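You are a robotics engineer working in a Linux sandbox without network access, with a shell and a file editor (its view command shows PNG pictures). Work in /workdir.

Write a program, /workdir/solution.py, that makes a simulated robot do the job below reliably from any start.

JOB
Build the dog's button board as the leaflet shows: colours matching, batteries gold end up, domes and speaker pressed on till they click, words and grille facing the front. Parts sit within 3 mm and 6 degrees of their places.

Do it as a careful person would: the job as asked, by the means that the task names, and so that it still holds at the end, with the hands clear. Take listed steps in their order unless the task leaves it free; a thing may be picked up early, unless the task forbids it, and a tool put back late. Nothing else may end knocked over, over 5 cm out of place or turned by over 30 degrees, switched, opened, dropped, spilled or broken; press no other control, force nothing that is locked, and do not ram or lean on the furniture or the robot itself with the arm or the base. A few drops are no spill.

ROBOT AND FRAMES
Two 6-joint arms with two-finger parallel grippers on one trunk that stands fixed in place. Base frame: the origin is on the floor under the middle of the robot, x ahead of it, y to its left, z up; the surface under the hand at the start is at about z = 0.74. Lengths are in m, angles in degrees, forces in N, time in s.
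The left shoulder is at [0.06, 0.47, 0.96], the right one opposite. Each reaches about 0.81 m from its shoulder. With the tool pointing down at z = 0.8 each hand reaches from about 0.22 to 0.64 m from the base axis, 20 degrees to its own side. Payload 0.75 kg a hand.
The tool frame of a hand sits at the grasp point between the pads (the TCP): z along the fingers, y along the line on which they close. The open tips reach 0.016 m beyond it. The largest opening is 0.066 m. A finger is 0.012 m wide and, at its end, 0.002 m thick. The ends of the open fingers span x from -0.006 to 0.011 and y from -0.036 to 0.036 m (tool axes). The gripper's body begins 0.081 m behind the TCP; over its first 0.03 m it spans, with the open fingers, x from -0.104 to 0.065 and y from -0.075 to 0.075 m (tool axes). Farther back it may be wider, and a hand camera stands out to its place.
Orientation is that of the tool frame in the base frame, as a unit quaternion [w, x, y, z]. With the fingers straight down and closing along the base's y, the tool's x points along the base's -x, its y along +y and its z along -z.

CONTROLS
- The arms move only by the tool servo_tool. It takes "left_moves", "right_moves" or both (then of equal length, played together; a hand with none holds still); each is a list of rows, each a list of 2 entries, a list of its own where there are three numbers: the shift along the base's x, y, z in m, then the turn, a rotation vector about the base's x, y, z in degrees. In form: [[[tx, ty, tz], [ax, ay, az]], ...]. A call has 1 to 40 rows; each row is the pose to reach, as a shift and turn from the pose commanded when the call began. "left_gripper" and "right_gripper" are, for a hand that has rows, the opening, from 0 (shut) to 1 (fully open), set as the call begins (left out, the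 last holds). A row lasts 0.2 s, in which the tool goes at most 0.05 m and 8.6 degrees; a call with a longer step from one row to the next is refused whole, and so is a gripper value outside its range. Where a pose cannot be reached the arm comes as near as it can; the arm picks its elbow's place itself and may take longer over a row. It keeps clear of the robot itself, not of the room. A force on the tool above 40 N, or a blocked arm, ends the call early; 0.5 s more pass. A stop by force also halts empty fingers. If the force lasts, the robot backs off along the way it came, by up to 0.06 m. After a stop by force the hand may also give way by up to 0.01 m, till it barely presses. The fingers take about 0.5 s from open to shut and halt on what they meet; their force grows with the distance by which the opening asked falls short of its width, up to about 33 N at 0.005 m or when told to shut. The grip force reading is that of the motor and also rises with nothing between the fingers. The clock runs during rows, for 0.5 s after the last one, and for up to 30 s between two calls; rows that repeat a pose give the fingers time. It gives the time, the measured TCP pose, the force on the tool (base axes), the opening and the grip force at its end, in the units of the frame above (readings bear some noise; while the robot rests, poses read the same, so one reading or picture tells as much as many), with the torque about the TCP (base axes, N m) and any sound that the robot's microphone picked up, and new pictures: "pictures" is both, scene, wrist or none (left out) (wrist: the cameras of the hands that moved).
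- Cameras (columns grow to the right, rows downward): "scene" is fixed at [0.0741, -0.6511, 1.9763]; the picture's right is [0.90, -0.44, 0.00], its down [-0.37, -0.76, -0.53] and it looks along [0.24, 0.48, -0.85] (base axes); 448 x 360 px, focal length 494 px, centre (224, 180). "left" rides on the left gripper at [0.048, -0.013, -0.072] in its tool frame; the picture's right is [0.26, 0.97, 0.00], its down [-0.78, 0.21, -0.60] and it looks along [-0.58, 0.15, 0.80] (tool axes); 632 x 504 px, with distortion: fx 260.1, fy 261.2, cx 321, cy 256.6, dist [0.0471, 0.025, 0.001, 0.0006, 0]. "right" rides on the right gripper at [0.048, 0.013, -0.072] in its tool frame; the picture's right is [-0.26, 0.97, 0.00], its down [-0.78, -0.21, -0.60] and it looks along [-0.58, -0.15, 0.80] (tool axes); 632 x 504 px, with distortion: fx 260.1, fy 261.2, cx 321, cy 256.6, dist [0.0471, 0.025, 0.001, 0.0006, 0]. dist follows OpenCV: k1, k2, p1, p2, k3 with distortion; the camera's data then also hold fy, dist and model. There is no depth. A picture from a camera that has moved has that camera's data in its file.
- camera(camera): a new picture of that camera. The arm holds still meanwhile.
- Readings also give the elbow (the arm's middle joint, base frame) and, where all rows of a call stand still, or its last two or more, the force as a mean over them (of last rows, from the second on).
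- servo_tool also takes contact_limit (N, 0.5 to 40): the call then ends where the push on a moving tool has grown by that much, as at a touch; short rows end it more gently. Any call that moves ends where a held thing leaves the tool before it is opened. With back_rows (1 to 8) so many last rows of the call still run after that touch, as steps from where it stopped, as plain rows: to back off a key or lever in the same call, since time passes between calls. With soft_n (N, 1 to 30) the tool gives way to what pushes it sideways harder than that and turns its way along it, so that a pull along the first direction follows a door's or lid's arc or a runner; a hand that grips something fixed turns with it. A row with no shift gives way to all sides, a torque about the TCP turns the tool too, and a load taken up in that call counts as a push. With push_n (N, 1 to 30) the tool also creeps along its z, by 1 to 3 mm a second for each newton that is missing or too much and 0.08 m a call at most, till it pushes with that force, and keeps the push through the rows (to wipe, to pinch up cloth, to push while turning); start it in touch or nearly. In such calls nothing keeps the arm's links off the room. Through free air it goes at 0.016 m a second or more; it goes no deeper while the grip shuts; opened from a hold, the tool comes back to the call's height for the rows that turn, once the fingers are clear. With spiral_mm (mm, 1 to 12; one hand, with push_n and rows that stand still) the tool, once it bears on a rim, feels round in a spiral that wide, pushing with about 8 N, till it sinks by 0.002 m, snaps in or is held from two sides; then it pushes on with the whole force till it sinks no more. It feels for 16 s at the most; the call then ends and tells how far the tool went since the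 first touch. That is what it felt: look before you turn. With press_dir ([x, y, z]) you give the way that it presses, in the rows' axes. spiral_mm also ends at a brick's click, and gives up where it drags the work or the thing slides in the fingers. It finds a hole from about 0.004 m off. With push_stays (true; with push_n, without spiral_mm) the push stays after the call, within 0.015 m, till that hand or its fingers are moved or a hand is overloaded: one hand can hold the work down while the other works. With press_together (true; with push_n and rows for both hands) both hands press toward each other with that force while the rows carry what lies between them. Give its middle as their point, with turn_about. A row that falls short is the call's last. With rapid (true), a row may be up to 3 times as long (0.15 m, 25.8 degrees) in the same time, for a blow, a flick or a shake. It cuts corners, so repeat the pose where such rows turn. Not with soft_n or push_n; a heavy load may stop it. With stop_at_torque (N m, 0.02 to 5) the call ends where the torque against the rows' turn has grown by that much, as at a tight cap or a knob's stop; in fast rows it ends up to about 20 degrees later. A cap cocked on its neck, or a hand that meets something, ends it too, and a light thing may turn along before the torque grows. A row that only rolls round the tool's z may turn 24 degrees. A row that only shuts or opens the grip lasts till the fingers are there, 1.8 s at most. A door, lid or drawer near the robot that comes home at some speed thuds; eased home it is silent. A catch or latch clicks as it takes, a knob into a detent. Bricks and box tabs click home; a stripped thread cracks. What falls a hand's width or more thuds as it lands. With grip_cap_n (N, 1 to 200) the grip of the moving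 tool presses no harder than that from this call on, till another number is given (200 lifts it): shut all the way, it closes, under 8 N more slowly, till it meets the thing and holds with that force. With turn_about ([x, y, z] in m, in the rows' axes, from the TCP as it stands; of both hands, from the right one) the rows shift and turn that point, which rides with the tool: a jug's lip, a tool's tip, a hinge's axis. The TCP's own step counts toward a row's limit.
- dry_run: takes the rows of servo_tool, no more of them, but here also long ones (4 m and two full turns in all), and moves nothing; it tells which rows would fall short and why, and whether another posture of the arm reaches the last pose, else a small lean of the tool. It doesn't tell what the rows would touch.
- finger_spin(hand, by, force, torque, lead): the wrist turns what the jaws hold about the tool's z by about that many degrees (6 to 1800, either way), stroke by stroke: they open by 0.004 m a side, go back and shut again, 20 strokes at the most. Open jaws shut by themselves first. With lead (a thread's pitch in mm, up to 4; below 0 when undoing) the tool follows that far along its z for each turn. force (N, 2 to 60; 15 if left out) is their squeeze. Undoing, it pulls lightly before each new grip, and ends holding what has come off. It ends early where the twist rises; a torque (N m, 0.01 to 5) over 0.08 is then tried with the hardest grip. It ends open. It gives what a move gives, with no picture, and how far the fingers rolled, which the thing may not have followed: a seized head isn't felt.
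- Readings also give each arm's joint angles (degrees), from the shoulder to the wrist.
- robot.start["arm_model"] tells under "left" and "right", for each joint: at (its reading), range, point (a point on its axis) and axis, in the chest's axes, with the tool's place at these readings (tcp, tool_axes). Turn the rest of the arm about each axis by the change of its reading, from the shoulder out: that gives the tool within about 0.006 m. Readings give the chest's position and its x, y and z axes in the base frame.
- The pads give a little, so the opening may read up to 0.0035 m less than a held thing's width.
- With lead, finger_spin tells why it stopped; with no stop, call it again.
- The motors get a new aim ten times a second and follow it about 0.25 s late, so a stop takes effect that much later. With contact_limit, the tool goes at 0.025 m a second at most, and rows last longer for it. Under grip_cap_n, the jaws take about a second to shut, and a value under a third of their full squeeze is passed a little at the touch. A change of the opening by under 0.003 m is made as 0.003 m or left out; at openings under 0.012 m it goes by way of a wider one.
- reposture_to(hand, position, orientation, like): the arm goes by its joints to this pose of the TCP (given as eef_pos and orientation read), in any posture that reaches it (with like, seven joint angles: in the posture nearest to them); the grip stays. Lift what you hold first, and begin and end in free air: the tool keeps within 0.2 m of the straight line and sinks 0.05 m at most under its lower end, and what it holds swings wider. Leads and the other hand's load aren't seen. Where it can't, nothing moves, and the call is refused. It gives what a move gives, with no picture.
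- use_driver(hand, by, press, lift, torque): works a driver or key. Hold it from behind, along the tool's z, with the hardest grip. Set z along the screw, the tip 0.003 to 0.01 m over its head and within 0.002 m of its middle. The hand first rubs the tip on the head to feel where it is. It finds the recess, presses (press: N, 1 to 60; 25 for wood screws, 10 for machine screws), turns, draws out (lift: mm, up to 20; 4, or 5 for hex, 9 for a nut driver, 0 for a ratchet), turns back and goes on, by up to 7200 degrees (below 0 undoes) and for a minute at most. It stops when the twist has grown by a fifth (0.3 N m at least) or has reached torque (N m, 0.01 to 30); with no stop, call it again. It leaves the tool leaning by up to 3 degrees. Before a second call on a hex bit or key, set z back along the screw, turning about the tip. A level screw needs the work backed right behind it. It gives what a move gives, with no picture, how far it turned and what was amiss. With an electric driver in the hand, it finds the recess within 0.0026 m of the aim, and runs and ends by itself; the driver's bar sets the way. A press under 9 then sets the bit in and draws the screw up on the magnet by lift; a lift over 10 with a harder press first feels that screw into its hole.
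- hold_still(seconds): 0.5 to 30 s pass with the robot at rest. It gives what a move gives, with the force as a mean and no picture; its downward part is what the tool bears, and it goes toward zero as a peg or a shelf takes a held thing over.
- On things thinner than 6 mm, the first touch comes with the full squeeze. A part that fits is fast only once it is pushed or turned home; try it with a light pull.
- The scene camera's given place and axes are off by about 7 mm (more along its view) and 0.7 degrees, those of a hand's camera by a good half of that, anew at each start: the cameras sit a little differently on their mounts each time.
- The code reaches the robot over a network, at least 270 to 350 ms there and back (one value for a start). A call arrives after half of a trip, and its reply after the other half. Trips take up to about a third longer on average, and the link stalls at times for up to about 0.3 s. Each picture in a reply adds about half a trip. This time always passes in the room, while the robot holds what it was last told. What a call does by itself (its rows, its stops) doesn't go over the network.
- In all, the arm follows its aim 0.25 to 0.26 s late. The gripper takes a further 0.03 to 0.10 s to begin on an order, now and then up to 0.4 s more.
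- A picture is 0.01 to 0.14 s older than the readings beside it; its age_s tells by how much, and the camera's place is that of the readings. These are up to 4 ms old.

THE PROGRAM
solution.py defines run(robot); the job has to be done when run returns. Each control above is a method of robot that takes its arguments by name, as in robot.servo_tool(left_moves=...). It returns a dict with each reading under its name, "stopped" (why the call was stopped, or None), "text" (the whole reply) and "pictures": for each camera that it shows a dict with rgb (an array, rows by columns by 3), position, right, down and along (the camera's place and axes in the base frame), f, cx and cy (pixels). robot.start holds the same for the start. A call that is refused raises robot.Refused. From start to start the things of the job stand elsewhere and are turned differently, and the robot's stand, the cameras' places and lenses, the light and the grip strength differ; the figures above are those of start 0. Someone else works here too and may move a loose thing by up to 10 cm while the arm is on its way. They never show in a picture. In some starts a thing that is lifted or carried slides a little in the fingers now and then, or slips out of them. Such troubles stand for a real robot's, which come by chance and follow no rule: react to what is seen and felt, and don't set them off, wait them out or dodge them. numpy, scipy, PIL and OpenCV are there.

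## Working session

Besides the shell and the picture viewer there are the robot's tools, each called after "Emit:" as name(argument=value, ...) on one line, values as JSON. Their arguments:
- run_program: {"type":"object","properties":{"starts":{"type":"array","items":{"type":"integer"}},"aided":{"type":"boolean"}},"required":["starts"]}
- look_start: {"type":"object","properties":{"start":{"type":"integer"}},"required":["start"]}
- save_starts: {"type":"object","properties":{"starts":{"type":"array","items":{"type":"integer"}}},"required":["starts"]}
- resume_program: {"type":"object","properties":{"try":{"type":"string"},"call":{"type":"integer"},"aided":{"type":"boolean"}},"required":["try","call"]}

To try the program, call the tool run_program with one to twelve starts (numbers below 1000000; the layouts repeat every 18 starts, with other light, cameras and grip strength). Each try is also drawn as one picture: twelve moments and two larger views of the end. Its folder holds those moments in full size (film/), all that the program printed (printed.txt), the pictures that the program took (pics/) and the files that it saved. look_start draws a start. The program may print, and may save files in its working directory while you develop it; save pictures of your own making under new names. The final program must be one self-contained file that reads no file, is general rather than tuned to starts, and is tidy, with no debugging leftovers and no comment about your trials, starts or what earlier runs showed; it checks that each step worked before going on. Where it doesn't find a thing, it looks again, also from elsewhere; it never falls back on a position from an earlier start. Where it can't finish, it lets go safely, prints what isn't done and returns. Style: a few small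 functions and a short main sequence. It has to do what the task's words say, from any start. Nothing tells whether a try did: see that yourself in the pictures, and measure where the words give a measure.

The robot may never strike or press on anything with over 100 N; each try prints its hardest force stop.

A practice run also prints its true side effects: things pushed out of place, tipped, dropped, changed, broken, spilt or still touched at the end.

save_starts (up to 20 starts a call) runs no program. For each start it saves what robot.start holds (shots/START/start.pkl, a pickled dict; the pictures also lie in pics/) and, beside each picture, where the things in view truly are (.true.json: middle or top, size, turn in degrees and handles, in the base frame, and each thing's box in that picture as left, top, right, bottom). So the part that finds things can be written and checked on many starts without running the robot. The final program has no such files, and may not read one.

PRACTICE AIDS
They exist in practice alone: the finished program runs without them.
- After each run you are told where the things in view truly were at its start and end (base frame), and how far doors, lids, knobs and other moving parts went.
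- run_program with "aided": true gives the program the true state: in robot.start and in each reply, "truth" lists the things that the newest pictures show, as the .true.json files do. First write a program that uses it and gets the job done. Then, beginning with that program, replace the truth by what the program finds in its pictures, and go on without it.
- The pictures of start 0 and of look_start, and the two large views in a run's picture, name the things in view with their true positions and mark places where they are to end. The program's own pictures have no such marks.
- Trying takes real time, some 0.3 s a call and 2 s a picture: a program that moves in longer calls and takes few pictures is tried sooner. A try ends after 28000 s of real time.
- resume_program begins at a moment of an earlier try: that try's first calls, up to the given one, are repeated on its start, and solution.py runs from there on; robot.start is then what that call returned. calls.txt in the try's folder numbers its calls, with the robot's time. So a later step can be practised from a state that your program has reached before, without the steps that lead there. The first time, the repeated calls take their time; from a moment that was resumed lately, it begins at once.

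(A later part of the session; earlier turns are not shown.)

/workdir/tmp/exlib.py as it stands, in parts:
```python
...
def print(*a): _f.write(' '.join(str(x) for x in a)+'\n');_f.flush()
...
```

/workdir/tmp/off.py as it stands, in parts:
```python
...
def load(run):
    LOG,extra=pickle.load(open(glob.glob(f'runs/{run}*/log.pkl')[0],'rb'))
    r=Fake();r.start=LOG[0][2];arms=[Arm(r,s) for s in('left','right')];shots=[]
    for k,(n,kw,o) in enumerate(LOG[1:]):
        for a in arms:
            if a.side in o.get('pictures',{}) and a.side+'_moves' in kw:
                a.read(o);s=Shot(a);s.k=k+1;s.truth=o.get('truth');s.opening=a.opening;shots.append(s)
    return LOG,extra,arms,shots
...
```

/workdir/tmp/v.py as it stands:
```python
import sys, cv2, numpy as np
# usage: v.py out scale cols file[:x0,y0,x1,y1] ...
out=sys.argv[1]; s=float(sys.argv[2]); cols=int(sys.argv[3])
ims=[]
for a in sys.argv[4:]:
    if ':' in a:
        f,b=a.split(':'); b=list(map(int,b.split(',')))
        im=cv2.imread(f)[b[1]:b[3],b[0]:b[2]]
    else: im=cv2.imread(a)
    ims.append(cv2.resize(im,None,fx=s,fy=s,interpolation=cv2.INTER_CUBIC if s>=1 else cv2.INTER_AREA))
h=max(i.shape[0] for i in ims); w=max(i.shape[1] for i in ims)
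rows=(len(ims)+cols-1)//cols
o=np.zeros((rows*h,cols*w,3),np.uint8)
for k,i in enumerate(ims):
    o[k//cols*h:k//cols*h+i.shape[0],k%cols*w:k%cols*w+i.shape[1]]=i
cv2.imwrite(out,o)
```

```bash
cd /workdir && cat > tmp/lg.py <<'E'
import pickle,glob,sys,re,numpy as np
LOG,_=pickle.load(open(glob.glob(f'runs/{sys.argv[1]}*/log.pkl')[0],'rb'))
for k in map(int,sys.argv[2:]):
    n,kw,o=LOG[k]
    print('---',k,n,{a:(len(b) if 'moves' in a else b) for a,b in kw.items()})
    print('\n'.join(l for l in o['text'].split('\n') if not re.match(r'(left_|right_|chest)',l))[:600])
    print([k for k in o if not re.match(r'(left_|right_|chest)',k)])
    if 'truth' in o: print([(t['name'],t['centre']) for t in o['truth'] if t['centre'][2]>0.765])
E
python3 tmp/lg.py 011 82 84 88 116 117 118 190 191 208 209; ls runs/011*/ runs/011*/pics | head -30
```

```text
--- 82 servo_tool {'pictures': 'wrist', 'left_moves': 1}
clock: 188.7
left joints allow a turn about the tool's z of: [170.0, -170.0]
['stopped', 'text', 'clock', "left joints allow a turn about the tool's z of", 'truth', 'pictures']
[('purple button base', [0.456, 0.324, 0.785])]
--- 84 servo_tool {'pictures': 'wrist', 'left_moves': 1}
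clock: 192.9
left joints allow a turn about the tool's z of: [180.0, -170.0]
['stopped', 'text', 'clock', "left joints allow a turn about the tool's z of", 'truth', 'pictures']
[('purple button base', [0.458, 0.063, 0.793])]
--- 88 servo_tool {'push_n': 15, 'spiral_mm': 5, 'press_dir': [0, 0, -1], 'left_moves': 3}
clock: 216.6
left joints allow a turn about the tool's z of: [180.0, -170.0]
the left tool went since the first touch: [0.0007, -0.0013, -0.0051]
['stopped', 'text', 'clock', "left joints allow a turn about the tool's z of", 'the left tool went since the first touch', 'truth', 'pictures']
[]
--- 116 servo_tool {'pictures': 'wrist', 'left_moves': 1}
clock: 279.9
left joints allow a turn about the tool's z of: [180.0, -170.0]
['stopped', 'text', 'clock', "left joints allow a turn about the tool's z of", 'truth', 'pictures']
[('red button base', [0.565, 0.331, 0.782])]
--- 117 servo_tool {'left_moves': 6}
clock: 282.8
left joints allow a turn about the tool's z of: [170.0, -170.0]
stopped in row 6 (left hand): the held thing left the tool; the commanded pose is now the measured one
['stopped', 'text', 'clock', "left joints allow a turn about the tool's z of", 'stopped in row 6 (left hand)', 'truth', 'pictures']
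[]
--- 118 servo_tool {'pictures': 'wrist', 'left_moves': 1}
clock: 283.9
left joints allow a turn about the tool's z of: [170.0, -170.0]
['stopped', 'text', 'clock', "left joints allow a turn about the tool's z of", 'truth', 'pictures']
[]
--- 190 servo_tool {'contact_limit': 4, 'right_moves': 3}
clock: 424.7
right joints allow a turn about the tool's z of: [190.0, -160.0]
stops so far: 1, the hardest at 53 N
stopped in row 3 (right hand): the force on the tool changed by as much as was asked; the commanded pose now lies on the row's line, as far along as the tool got
['stopped', 'text', 'clock', "right joints allow a turn about the tool's z of", 'stops so far', 'stopped in row 3 (right hand)', 'truth', 'pictures']
[]
--- 191 servo_tool {'push_n': 15, 'press_dir': [0, 0, -1], 'right_moves': 8}
clock: 427.2
right joints allow a turn about the tool's z of: [190.0, -160.0]
stops so far: 1, the hardest at 53 N
['stopped', 'text', 'clock', "right joints allow a turn about the tool's z of", 'stops so far', 'truth', 'pictures']
[]
--- 208 servo_tool {'contact_limit': 4, 'left_moves': 3}
clock: 460.1
left joints allow a turn about the tool's z of: [260.0, -90.0]
stops so far: 1, the hardest at 53 N
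stopped in row 3 (left hand): the force on the tool changed by as much as was asked; the commanded pose now lies on the row's line, as far along as the tool got
['stopped', 'text', 'clock', "left joints allow a turn about the tool's z of", 'stops so far', 'stopped in row 3 (left hand)', 'truth', 'pictures']
[]
--- 209 servo_tool {'push_n': 15, 'press_dir': [0, 0, -1], 'left_moves': 8}
clock: 462.6
left joints allow a turn about the tool's z of: [270.0, -80.0]
heard: snap
stops so far: 1, the hardest at 53 N
['stopped', 'text', 'clock', "left joints allow a turn about the tool's z of", 'heard', 'stops so far', 'truth', 'pictures']
[]
runs/011_start7/:
calls.txt
dbg.txt
film
film.png
log.pkl
pics
printed.txt
solution.py

runs/011_start7/pics:
000_left.json
000_left.png
000_right.json
000_right.png
000_scene.json
000_scene.png
006_left.json
006_left.png
009_left.json
009_left.png
011_left.json
011_left.png
014_left.json
014_left.png
016_left.json
016_left.png
019_left.json
019_left.png
021_left.json
```

```bash
cd /workdir && python3 - <<'E'
import pickle,glob
LOG,_=pickle.load(open(glob.glob('runs/011*/log.pkl')[0],'rb'))
print([(k,o['heard']) for k,(n,kw,o) in enumerate(LOG) if 'heard' in o])
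E
python3 tmp/v.py tmp/a.png 0.75 4 $(for k in 082 084 092 101 116 118 167 177 185 187 195 205; do ls runs/011*/pics/${k}_*.png; done)
```

```text
[(209, 'snap')]ls: cannot access 'runs/011*/pics/084_*.png': No such file or directory
ls: cannot access 'runs/011*/pics/101_*.png': No such file or directory
ls: cannot access 'runs/011*/pics/116_*.png': No such file or directory
ls: cannot access 'runs/011*/pics/118_*.png': No such file or directory
ls: cannot access 'runs/011*/pics/167_*.png': No such file or directory
ls: cannot access 'runs/011*/pics/185_*.png': No such file or directory
ls: cannot access 'runs/011*/pics/187_*.png': No such file or directory
ls: cannot access 'runs/011*/pics/205_*.png': No such file or directory
```

View /workdir/tmp/a.png

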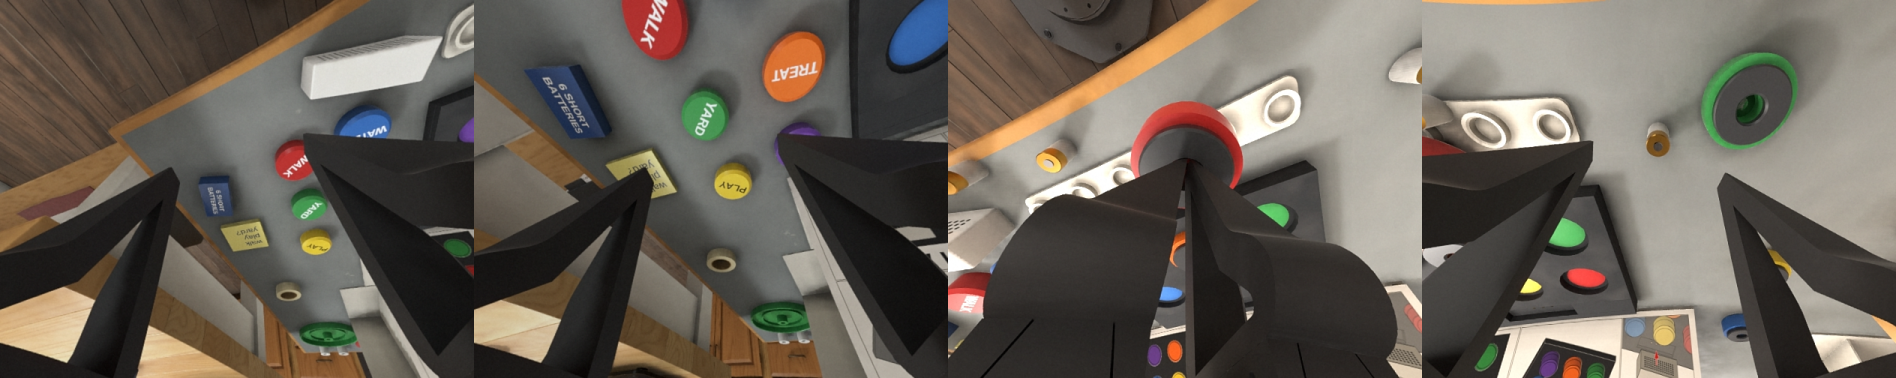

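```bash
cd /workdir && cat > tmp/lp.py <<'E'
# lp.py run scale cols [crop x0,y0,x1,y1] idx...
import pickle,glob,sys,cv2,numpy as np
LOG,_=pickle.load(open(glob.glob(f'runs/{sys.argv[1]}*/log.pkl')[0],'rb'))
f=float(sys.argv[2]);cols=int(sys.argv[3]);a=sys.argv[4:];box=(0,0,632,504)
if ',' in a[0]: box=list(map(int,a.pop(0).split(',')))
ims=[]
for k in map(int,a):
    for p in LOG[k][2]['pictures'].values():
        im=cv2.resize(p['rgb'][box[1]:box[3],box[0]:box[2],::-1],None,fx=f,fy=f,interpolation=cv2.INTER_CUBIC if f>1 else cv2.INTER_AREA);cv2.putText(im,str(k),(3,16),0,.6,(0,255,255),2);ims.append(im)
h,w=ims[0].shape[:2];o=np.zeros(((len(ims)+cols-1)//cols*h,cols*w,3),np.uint8)
for k,i in enumerate(ims): o[k//cols*h:k//cols*h+h,k%cols*w:k%cols*w+w]=i
cv2.imwrite('tmp/a.png',o)
E
python3 tmp/lp.py 011 1.2 4 130,60,510,360 82 84 92 101 116 118 167 177 185 187 195 205
```

```text
(no output)
```

View /workdir/tmp/a.png

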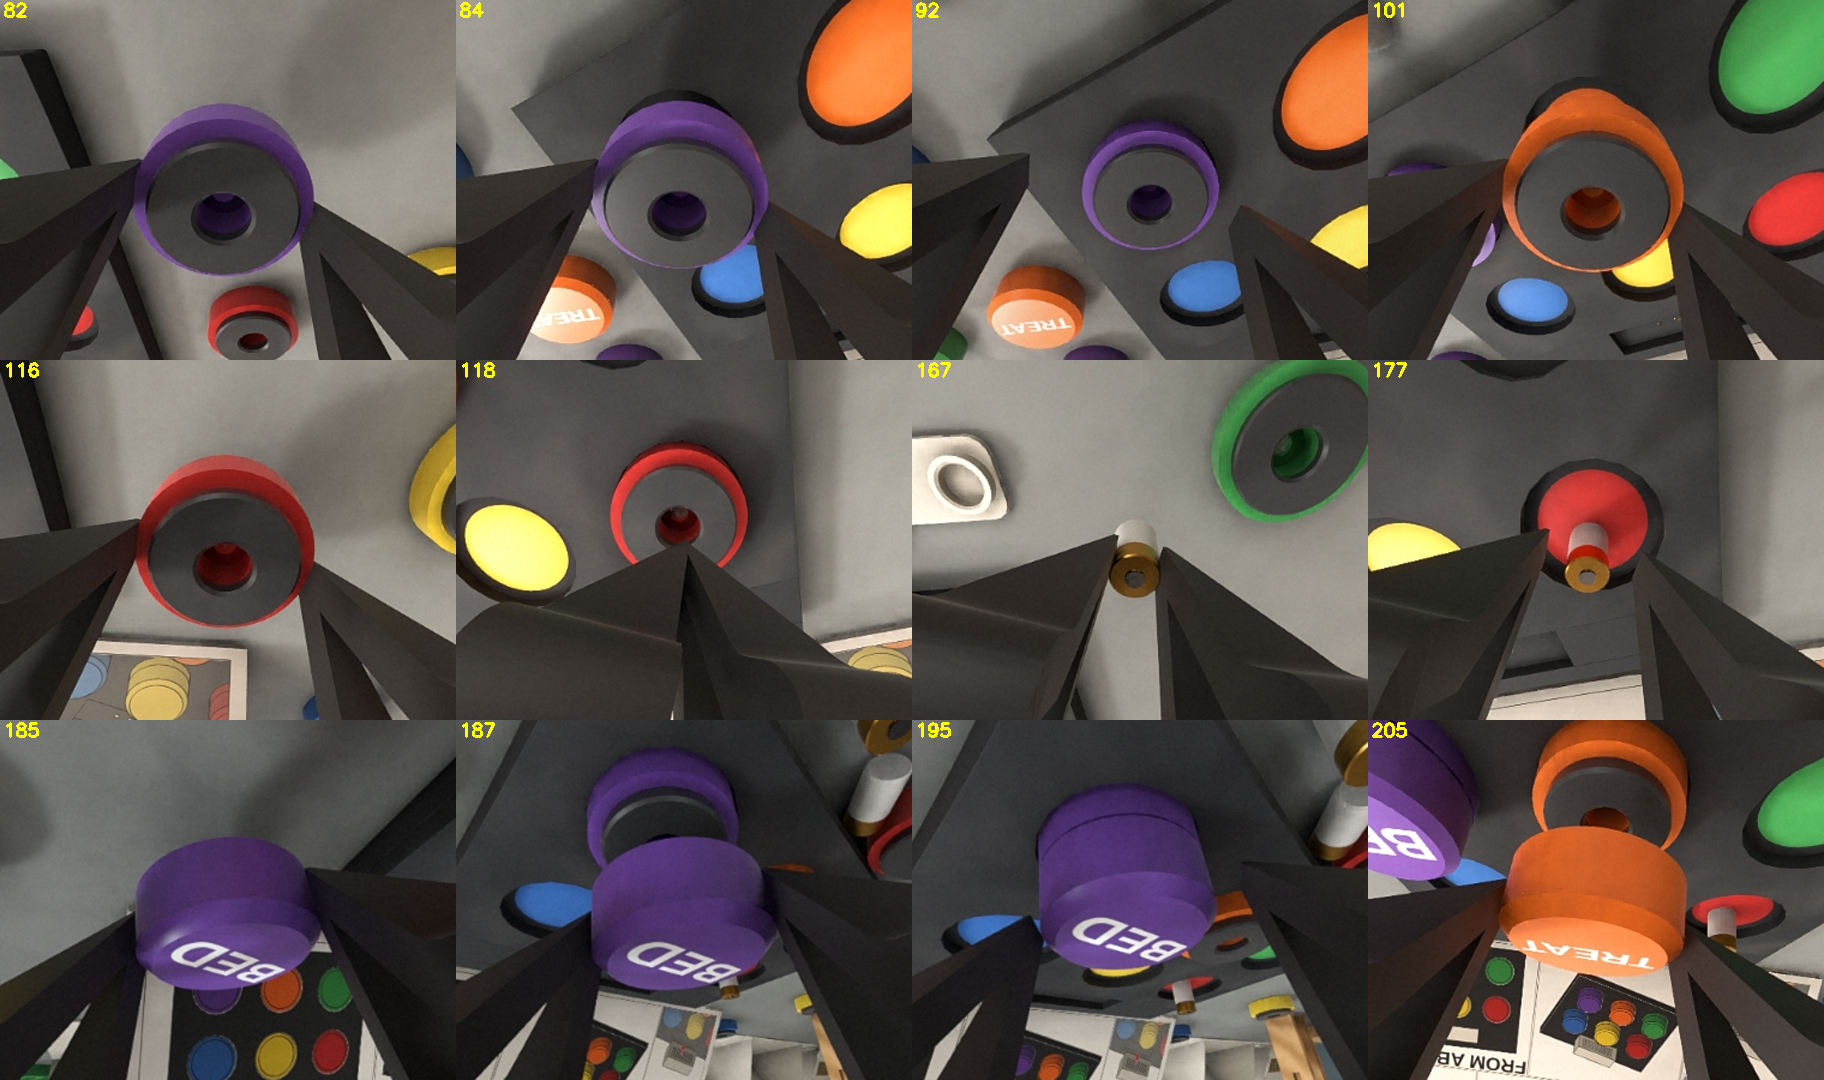

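```bash
cd /workdir; ls; ls src tmp runs; cat build.sh; cat src/a_geom.py src/b_arm.py
```

```text
__pycache__
build.sh
pics
runs
shots
solution.py
src
start0
tmp
runs:
002_start0
003_start0
003_start11
003_start13
003_start3
004_start0
005_start0
006_start0
007_start0
008_start0
008_start7
009_start0
009_start1
009_start10
009_start17
009_start9
010_start0
010_start10
010_start12
010_start13
010_start2
010_start4
010_start7
011_start7

src:
a_geom.py
b_arm.py
c_vision.py
d_board.py
dev_log.py
e_things.py
f_plan.py
g_moves.py
h_bench.py
x1.py
x2.py
x3.py

tmp:
D.pkl
S0.pkl
S1.pkl
S10.pkl
S12.pkl
S13.pkl
S17.pkl
S2.pkl
S4.pkl
S7.pkl
S9.pkl
T0.pkl
T1.pkl
T10.pkl
T12.pkl
T13.pkl
T17.pkl
T2.pkl
T4.pkl
T7.pkl
T9.pkl
W0.pkl
W1.pkl
W10.pkl
W12.pkl
W13.pkl
W17.pkl
W2.pkl
W4.pkl
W7.pkl
W9.pkl
a.png
an1.py
an2.py
an3.py
an4.py
an5.py
an6.py
an7.py
an8.py
an9.py
b.png
bn1.py
bn2.py
bn3.py
c.png
exlib.py
h1.png
h17.png
h7.png
h9.png
kin.py
lg.py
lp.py
o1.txt
o2.txt
off.py
t1.py
t10.py
t11.py
t12.py
t13.py
t14.py
t15.py
t16.py
t17.py
t18.py
t2.py
t3.py
t4.py
t5.py
t6.py
t7.py
t8.py
t9.py
v.py
vis.py
vs.pkl
vs2.pkl
w13.png
w7.png
#!/bin/bash
# ./build.sh            -> the plain program;   ./build.sh a b ... -> with src/a.py src/b.py appended
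cd /workdir; cat src/[a-h]_*.py > solution.py
for f in "$@"; do cat src/$f.py >> solution.py; done
python3 -m py_compile solution.py
"""Build the dog's button board: six bases, six batteries, six domes, then the speaker.

Lengths are in mm, angles in degrees, and poses are 4x4 matrices in the robot's base frame.
"""
from contextlib import suppress
from dataclasses import dataclass, replace
from itertools import product

import cv2
import numpy as np
from numpy.linalg import inv, norm
from scipy.optimize import least_squares
from scipy.spatial.transform import Rotation


class Trouble(Exception):
    """A step could not be done."""


# ---------------------------------------------------------------- geometry

X, Y, Z = range(3)


def shift(x=0.0, y=0.0, z=0.0):
    offset = np.stack(np.broadcast_arrays(x, y, z), -1)
    pose = np.tile(np.eye(4), offset.shape[:-1] + (1, 1))
    pose[..., :3, 3] = offset
    return pose


def turn(axis, degrees):
    angle = np.radians(degrees)
    i, j = (axis + 1) % 3, (axis + 2) % 3
    pose = np.tile(np.eye(4), np.shape(angle) + (1, 1))
    pose[..., i, i] = pose[..., j, j] = np.cos(angle)
    pose[..., j, i], pose[..., i, j] = np.sin(angle), -np.sin(angle)
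    return pose


def nudge(v):
    """The pose made of a shift v[:3] and a rotation vector v[3:]."""
    pose = np.eye(4)
    pose[:3, :3], pose[:3, 3] = cv2.Rodrigues(np.radians(v[3:]))[0], v[:3]
    return pose


def gap(start, end):
    """Shift and rotation vector, in base axes, that take one pose to another."""
    rotation = Rotation.from_matrix(end[:3, :3] @ start[:3, :3].T)
    return np.r_[end[:3, 3] - start[:3, 3], rotation.as_rotvec(degrees=True)]


def moved(pose, v):
    """The pose shifted by v[:3] and turned about its own origin by v[3:], in base axes."""
    return shift(*pose[:3, 3]) @ nudge(v) @ shift(*-pose[:3, 3]) @ pose


def apply(pose, points):
    return points @ np.swapaxes(pose[..., :3, :3], -1, -2) + pose[..., None, :3, 3]


def bearing(v):
    return np.degrees(np.arctan2(v[..., 1], v[..., 0]))


def wrap(degrees):
    return (degrees + 180) % 360 - 180


def downward(azimuth, tilt, roll=0.0):
    """Fingers down, their tips leaning by tilt towards the azimuth."""
    return turn(Z, azimuth) @ turn(Y, -tilt) @ turn(X, roll) @ turn(Y, 180)


def rings(*radius_height):
    a = np.linspace(0, 2 * np.pi, 48, endpoint=False)
    return np.vstack([np.c_[r * np.cos(a), r * np.sin(a), np.full(48, z)] for r, z in radius_height])


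def block(xs, ys, zs, step):
    axes = [np.linspace(a, b, 1 + int(np.ceil(abs(b - a) / step))) for a, b in (xs, ys, zs)]
    return np.array(list(product(*axes)))


def solve(misses, spread):
    """The correction, expected within spread, that best explains misses of about 1 and outliers."""
    spread = np.asarray(spread, float)
    free = np.diag(spread)[:, spread > 0]

    def cost(u):
        miss = misses(free @ u)
        return np.r_[np.sign(miss) * np.sqrt(np.log1p(miss ** 2)), u]

    return free @ least_squares(cost, np.zeros(free.shape[1]), method="lm", ftol=1e-4).x


# ---------------------------------------------------------------- the arms

UPPER_ARM, FOREARM, HAND = (60.0, 0.0, 300.0), 300.0, 199.7
LOWEST, HIGHEST = np.array([[-170, -95, 30, -165, 12, -168], [170, 66, 165, 165, 118, 168]])
PLAY = np.array([0.12, 1.0, 0.3, 0.1, 0.15, 0.1])   # a joint rests this far short of its command
SAG = 0.0025                                        # the shoulder sinks this much per mm of reach
OPEN = 66.0


class Arm:
    """One arm. Its joint angles q are as read; `errors` turns them into true poses."""

    def __init__(self, robot, side):
        self.robot, self.side = robot, side
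        self.shoulder = np.array([60.0, 470.0 if side == "left" else -470.0, 960.0])
        self.mounts = []                # the camera's pose on the hand, as each picture gives it
        self.errors = np.zeros(18)      # six each for the joints, the camera's mount and the stand
        self.read(robot.start)
        self.command, self.leads, self.trim = self.forward(self.q), np.zeros(6), np.zeros(6)

    def forward(self, q):
        q = np.moveaxis(q, -1, 0)
        return (shift(*self.shoulder) @ turn(Z, q[0]) @ turn(Y, q[1]) @ shift(*UPPER_ARM)
                @ turn(Y, q[2]) @ shift(z=FOREARM) @ turn(Z, q[3]) @ turn(Y, q[4])
                @ turn(Z, q[5]) @ shift(z=HAND))

    def inverse(self, pose):
        wrist = pose[..., :3, 3] - HAND * pose[..., :3, 2] - self.shoulder
        upper, crank = norm(UPPER_ARM), np.arctan2(UPPER_ARM[0], UPPER_ARM[2])
        cosine = ((wrist ** 2).sum(-1) - upper ** 2 - FOREARM ** 2) / (2 * upper * FOREARM)
        bend = np.arccos(np.clip(cosine, -1, 1))
        lean = np.arctan2(norm(wrist[..., :2], axis=-1), wrist[..., 2]) - crank
        lean = lean - np.arctan2(FOREARM * np.sin(bend), upper + FOREARM * np.cos(bend))
        waist, shoulder, elbow = bearing(wrist), np.degrees(lean), np.degrees(bend + crank)
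        m = turn(Y, -shoulder - elbow) @ turn(Z, -waist) @ pose
        return np.stack([waist, shoulder, elbow, bearing(m[..., :2, 2]),
                         np.degrees(np.arccos(np.clip(m[..., 2, 2], -1, 1))),
                         bearing(m[..., 2, :2] * [-1, 1])], -1)

    def joints(self, pose):
        """Joint readings at which the tool truly has this pose; NaN where it is out of reach."""
        q = self.inverse(inv(self.stand(self.errors)) @ pose) - self.errors[:6]
        return np.where(((q > LOWEST) & (q < HIGHEST)).all(-1, keepdims=True), q, np.nan)

    def stand(self, errors):
        return moved(shift(*self.shoulder), errors[12:]) @ shift(*-self.shoulder)

    def tool(self, q=None, errors=None):
        """The tool's true pose, by default as it is now."""
        errors = self.errors if errors is None else errors
        return self.stand(errors) @ self.forward((self.q if q is None else q) + errors[:6])

    def lens(self):
        """The camera's true pose in the tool frame."""
        return moved(nudge(np.mean(self.mounts, 0)), self.errors[6:12])

    def heading(self, point):
        return bearing(point[..., :2] - self.shoulder[:2])

    def read(self, reply):
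        side = self.side
        pose = shift(*1000 * np.array(reply[side + "_eef_pos"]))
        pose[:3, :3] = Rotation.from_quat(np.roll(reply[side + "_orientation"], -1)).as_matrix()
        self.q, self.reply = self.inverse(pose), reply
        self.opening = 1000 * reply[side + "_opening"]
        self.force = np.array(reply[side + "_force"])

    def send(self, poses, opening=None, **options):
        """Command these poses in turn. Returns why the call was stopped, or None."""
        rows = []
        for pose in poses:
            last = rows[-1] if rows else self.command
            step = gap(last, pose)
            count = 1 + int(max(norm(step[:3]) / 46, norm(step[3:]) / 8))
            rows += [moved(last, step * (k + 1) / count) for k in range(count)]
        if opening is not None:
            options[self.side + "_gripper"] = min(opening / OPEN, 1.0)
        for first in range(0, len(rows), 40):
            batch = rows[first:first + 40]
            steps = [gap(self.command, pose) for pose in batch]
            options[self.side + "_moves"] = [[list(s[:3] / 1000), list(s[3:])] for s in steps]
            self.read(self.robot.servo_tool(**options))
            if self.reply["stopped"]:
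                here = self.forward(self.q)
                self.command = min(batch, key=lambda pose: norm(gap(pose, here)))
                return self.reply["stopped"]
            self.command = batch[-1]
        return None

    def aims(self, path):
        """Commands that make the joints follow a path in spite of their sag and play."""
        steps, self.wanted = np.diff(np.vstack([self.q, path]), axis=0), path[-1]
        aims = []
        for q, step in zip(path, steps):
            self.leads = np.clip(self.leads + step / 0.15, -1, 1)
            aims.append(q + PLAY * self.leads + self.trim)
            aims[-1][1] -= SAG * norm(self.forward(q)[:2, 3] - self.shoulder[:2])
        return self.forward(np.array(aims))

    def path(self, start, end, step=30.0):
        """Poses from start to end, with the wrist on a straight line."""
        ends = []
        for pose in (start, end):
            wrist = pose[:3, 3] - HAND * pose[:3, 2]
            upright = turn(Z, -self.heading(wrist)) @ pose @ turn(Y, 180)
            angles = Rotation.from_matrix(upright[:3, :3]).as_euler("ZYX", degrees=True)
            ends.append(np.r_[wrist, angles[0] + self.heading(wrist), -angles[1], angles[2]])
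        change = ends[1] - ends[0]
        count = 1 + int(max(norm(gap(start, end)[:3]), 5 * norm(change[3:])) / step)
        v = np.linspace(ends[0], ends[1], count + 1)[1:].T
        return shift(*v[:3]) @ downward(*v[3:]) @ shift(z=HAND)

    def move(self, *stops, step=30.0, **options):
        """Go through true tool poses."""
        legs = [self.path(a, b, step) for a, b in zip((self.tool(),) + stops, stops)]
        path = self.joints(np.concatenate(legs))
        if np.isnan(path[-1]).any():
            raise Trouble("a place is out of reach")
        return self.send(self.aims(path[~np.isnan(path[:, 0])]), **options)

    def creep(self, pose, **options):
        """Go a short way, making up for what the joints fell short on the last move."""
        self.trim = self.trim + np.clip(self.wanted - self.q, -1.5, 1.5)
        return self.move(pose, step=6, **options)

    def reset(self):
        """In free air: make the command known again after a call that chose its own."""
        pose = self.aims([self.q])[0]
        quaternion = np.roll(Rotation.from_matrix(pose[:3, :3]).as_quat(), 1)
        self.read(self.robot.reposture_to(
            hand=self.side, position=list(pose[:3, 3] / 1000), orientation=list(quaternion),
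            like=list(self.reply[self.side + "_joint angles"])))
        self.command = pose

    def rest(self, rows=1, **options):
        """Stand still, with the command drawn back into the joints' play so that they don't creep."""
        q = self.inverse(self.command) - PLAY * self.leads * 0.6
        self.leads = self.leads * 0.4
        return self.send([self.forward(q)] * rows, **options)
```

```bash
cd /workdir; cat src/c_vision.py src/d_board.py
```

```text
# ---------------------------------------------------------------- pictures

HUES = {"red": (357, 13), "orange": (22, 11), "yellow": (51, 13), "green": (135, 35),
        "blue": (214, 19), "purple": (272, 27), "gold": (37, 14)}       # middle, half width
COLOURS = list(HUES)[:6]


def fingers(opening):
    """Points of the two fingers in the tool frame."""
    sections = [(16, -3, 8, 3), (8, -6, 11, 5), (0, -9, 13, 8), (-10, -13, 16, 13),
                (-20, -18, 19, 18), (-32, -24, 22, 24), (-45, -30, 25, 28), (-60, -30, 25, 42)]
    finger = np.vstack([block((back, front), (opening / 2, opening / 2 + thick), (z, z), 14)
                        for z, back, front, thick in sections])
    return finger, finger * [1, -1, 1]


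def tint(rgb, colour):
    """How strongly pixels show a colour."""
    if colour == "white":
        return rgb.min(-1)
    hue, saturation, value = np.moveaxis(cv2.cvtColor(rgb, cv2.COLOR_RGB2HSV), -1, 0)
    middle, width = HUES[colour]
    return saturation * value * np.clip((width + 2 - abs(wrap(hue - middle))) / 4, 0, 1)


class Shot:
    """A picture from a hand camera, scaled so that the grey of the room reads 1."""

    def __init__(self, arm):
        picture = arm.reply["pictures"][arm.side]
        read = shift(*1000 * np.array(picture["position"]))
        read[:3, :3] = np.array([picture["right"], picture["down"], picture["along"]]).T
        self.arm, self.q, self.mount = arm, arm.q, inv(arm.forward(arm.q)) @ read
        arm.mounts.append(gap(np.eye(4), self.mount))
        self.focal = np.array([picture["f"], picture["fy"]])
        self.centre = np.array([picture["cx"], picture["cy"]])
        self.distortion = np.array(picture["dist"], float)
        self.rgb = picture["rgb"].astype(np.float32)
        self.pose, self.patches = self.placed(arm.errors), {}
        self.clear = np.zeros(self.rgb.shape[:2], np.uint8)
        self.clear[4:-4, 4:-4] = 1
        for finger in fingers(arm.opening):
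            self.blank(self.clear, apply(arm.tool(), finger))
        pixels = self.rgb[self.clear > 0][::7]
        grey = pixels[np.ptp(pixels, axis=1) < 0.2 * pixels.max(1)]
        self.rgb /= np.median(grey, axis=0)

    def placed(self, errors):
        """The camera's true pose, given the arm's errors."""
        return self.arm.tool(self.q, errors) @ moved(self.mount, errors[6:12])

    def project(self, points, pose=None):
        pose = self.pose if pose is None else pose
        local = (points - pose[:3, 3]) @ pose[:3, :3]
        xy = local[..., :2] / np.maximum(local[..., 2:], 1.0)
        k1, k2, p1, p2, _ = self.distortion
        r2 = np.minimum((xy ** 2).sum(-1, keepdims=True), 4.0)
        near = np.clip(xy, -2, 2)
        return self.centre + self.focal * (
            xy * (1 + k1 * r2 + k2 * r2 ** 2) + 2 * near * (near @ [[p2], [p1]]) + r2 * [p2, p1])

    def rays(self, pixels):
        matrix = np.diag([*self.focal, 1.0])
        matrix[:2, 2] = self.centre
        xy = cv2.undistortPoints(np.reshape(pixels, (-1, 1, 2)).astype(float), matrix, self.distortion)
        return np.c_[xy[:, 0], np.ones(len(xy))] @ self.pose[:3, :3].T

    def ground(self, pixels, z):
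        """Where the pixels' rays meet the level z."""
        rays, eye = self.rays(pixels), self.pose[:3, 3]
        return eye + rays * (z - eye[2]) / np.minimum(rays[:, 2:], -1e-3)

    def sample(self, pixels, image=None):
        pixels = pixels.astype(np.float32)
        return cv2.remap(self.rgb if image is None else image, pixels[..., 0], pixels[..., 1],
                         cv2.INTER_LINEAR)

    def blank(self, mask, points):
        """Clear the silhouette of a convex body in a mask."""
        ahead = points[(points - self.pose[:3, 3]) @ self.pose[:3, 2] > 5]
        if len(ahead):
            cv2.fillConvexPoly(mask, cv2.convexHull(self.project(ahead).astype(np.int32)), 0)

    def sees(self, points):
        return self.sample(self.project(points)[None], self.clear)[0] > 0

    def blobs(self, colour, z):
        """Middle, width, length and bearing, on the level z, of each patch of a colour or hole in it."""
        if colour not in self.patches:
            least = 1.35 if colour == "white" else 0.3 * self.rgb.max(-1) + 0.06
            mask = self.clear * (tint(self.rgb, colour) > least)
            self.patches[colour] = cv2.findContours(mask, cv2.RETR_LIST, cv2.CHAIN_APPROX_SIMPLE)[0]
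        for contour in self.patches[colour]:
            if cv2.contourArea(contour) > 20:
                middle, (a, b), angle = cv2.minAreaRect(self.ground(contour, z)[:, :2].astype(np.float32))
                yield np.array([*middle, z]), min(a, b), max(a, b), angle + 90 * (b > a)

    def outline(self, points):
        """Points spaced round the silhouette of a convex body, and their outward normals."""
        pixels = self.project(points)
        hull = cv2.convexHull(pixels.astype(np.float32), returnPoints=False)[:, 0]
        hull = np.r_[hull, hull[0]]
        length = np.r_[0, np.cumsum(norm(np.diff(pixels[hull], axis=0), axis=1))]
        along = np.linspace(0, length[-1], 56, endpoint=False)
        here, ahead = (np.column_stack([np.interp(along + d, length, c) for c in points[hull].T])
                       for d in (0.1, 0.6))
        tangents = self.project(ahead) - self.project(here)
        return here, tangents[:, ::-1] * [1, -1] / (norm(tangents, axis=1, keepdims=True) + 1e-9)

    def edges(self, points, normals, colour, reach):
        """Pixels near the points where a colour ends along the normals, and which were found."""
        steps = np.arange(-reach - 2, reach + 2.1, 0.5)
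        pixels = self.project(points)
        lines = pixels[:, None] + steps[:, None] * normals[:, None]
        sideways = normals[:, None, ::-1] * [1, -1]
        level = tint(sum(self.sample(lines + k * sideways) for k in (-1, 0, 1)) / 3, colour)
        drop = level[:, 2:-6] - level[:, 6:-2]
        ends = level[:, 8:] < 0.5 * level[:, :-8]
        if colour == "white":       # its faces may be lighter or darker than what is next to them
            drop, ends = abs(drop), np.maximum(level[:, 8:], level[:, :-8]) > 0.7
        best = np.clip((drop * ends).argmax(1), 1, drop.shape[1] - 2)
        before, peak, after = (drop[np.arange(len(best)), best + k] for k in (-1, 0, 1))
        offset = steps[4 + best] + 0.25 * (after - before) / np.maximum(2 * peak - before - after, 1e-6)
        found = (peak > 0.05) & (peak >= before) & (peak >= after) & ends[np.arange(len(best)), best]
        return pixels + offset[:, None] * normals, found


# ---------------------------------------------------------------- the board

TABLE, BOARD_TOP, SOCKET_FLOOR = 740.0, 758.0, 751.0
SOCKETS = np.array([[x, y, SOCKET_FLOOR - TABLE] for x in (18.0, -60.0) for y in (78.0, 0.0, -78.0)])
DISC = rings((22.1, 0))
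BOARD = block((-105, 105), (-125, 125), (0, BOARD_TOP - TABLE), 125)
LEAFLET = apply(turn(Y, 32), block((0, 0), (-200, 200), (0, 290), 20))


def discs(shot):
    """Colour and middle of each patch that is sized like a socket's disc and has a dark rim."""
    found = []
    for colour in COLOURS:
        for middle, narrow, wide, _ in shot.blobs(colour, SOCKET_FLOOR):
            rim = shot.sample(shot.project(middle + rings((33, 7)))[None])[0]
            if 32 < narrow and wide < 54 and np.mean(rim.max(1) < 0.75) > 0.8:
                found.append((colour, middle))
    return found


def spot_board(shot):
    """The board's pose and its sockets' colours, if the picture shows all six."""
    found = discs(shot)
    middles = np.array([middle for _, middle in found])
    for right, left in product(middles, repeat=2):
        yaw = wrap(bearing(left - right) - 90)
        if abs(norm(left - right) - 156) > 20 or abs(yaw) > 45:
            continue
        board = shift(*(left + right) / 2) @ turn(Z, yaw) @ shift(*-SOCKETS[1])
        distance = norm(apply(board, SOCKETS)[:, None] - middles, axis=2)
        colours = [found[k][0] for k in distance.argmin(1)]
        if distance.min(1).max() < 16 and len(set(colours)) == 6:
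            return board, dict(zip(colours, SOCKETS))
    return None


def disc_pixel(shot, colour, middle):
    """The exact pixel of a disc's middle, or None if too little of its edge shows."""
    for reach in (5, 2):
        points, normals = shot.outline(middle + DISC)
        pixels, found = shot.edges(points, normals, colour, reach)
        sight = shot.pose[:3, 3] - points
        at_rim = points + sight * (BOARD_TOP - SOCKET_FLOOR) / sight[:, 2:] - middle
        found &= (norm(at_rim[:, :2], axis=1) < 26.5) & shot.sees(points)
        if found.sum() < 34:
            return None
        middle = middle + solve(
            lambda v: ((shot.project(points + v) - pixels) * normals).sum(1)[found] / 0.4, [5, 5, 0])
    return shot.project(middle)
```

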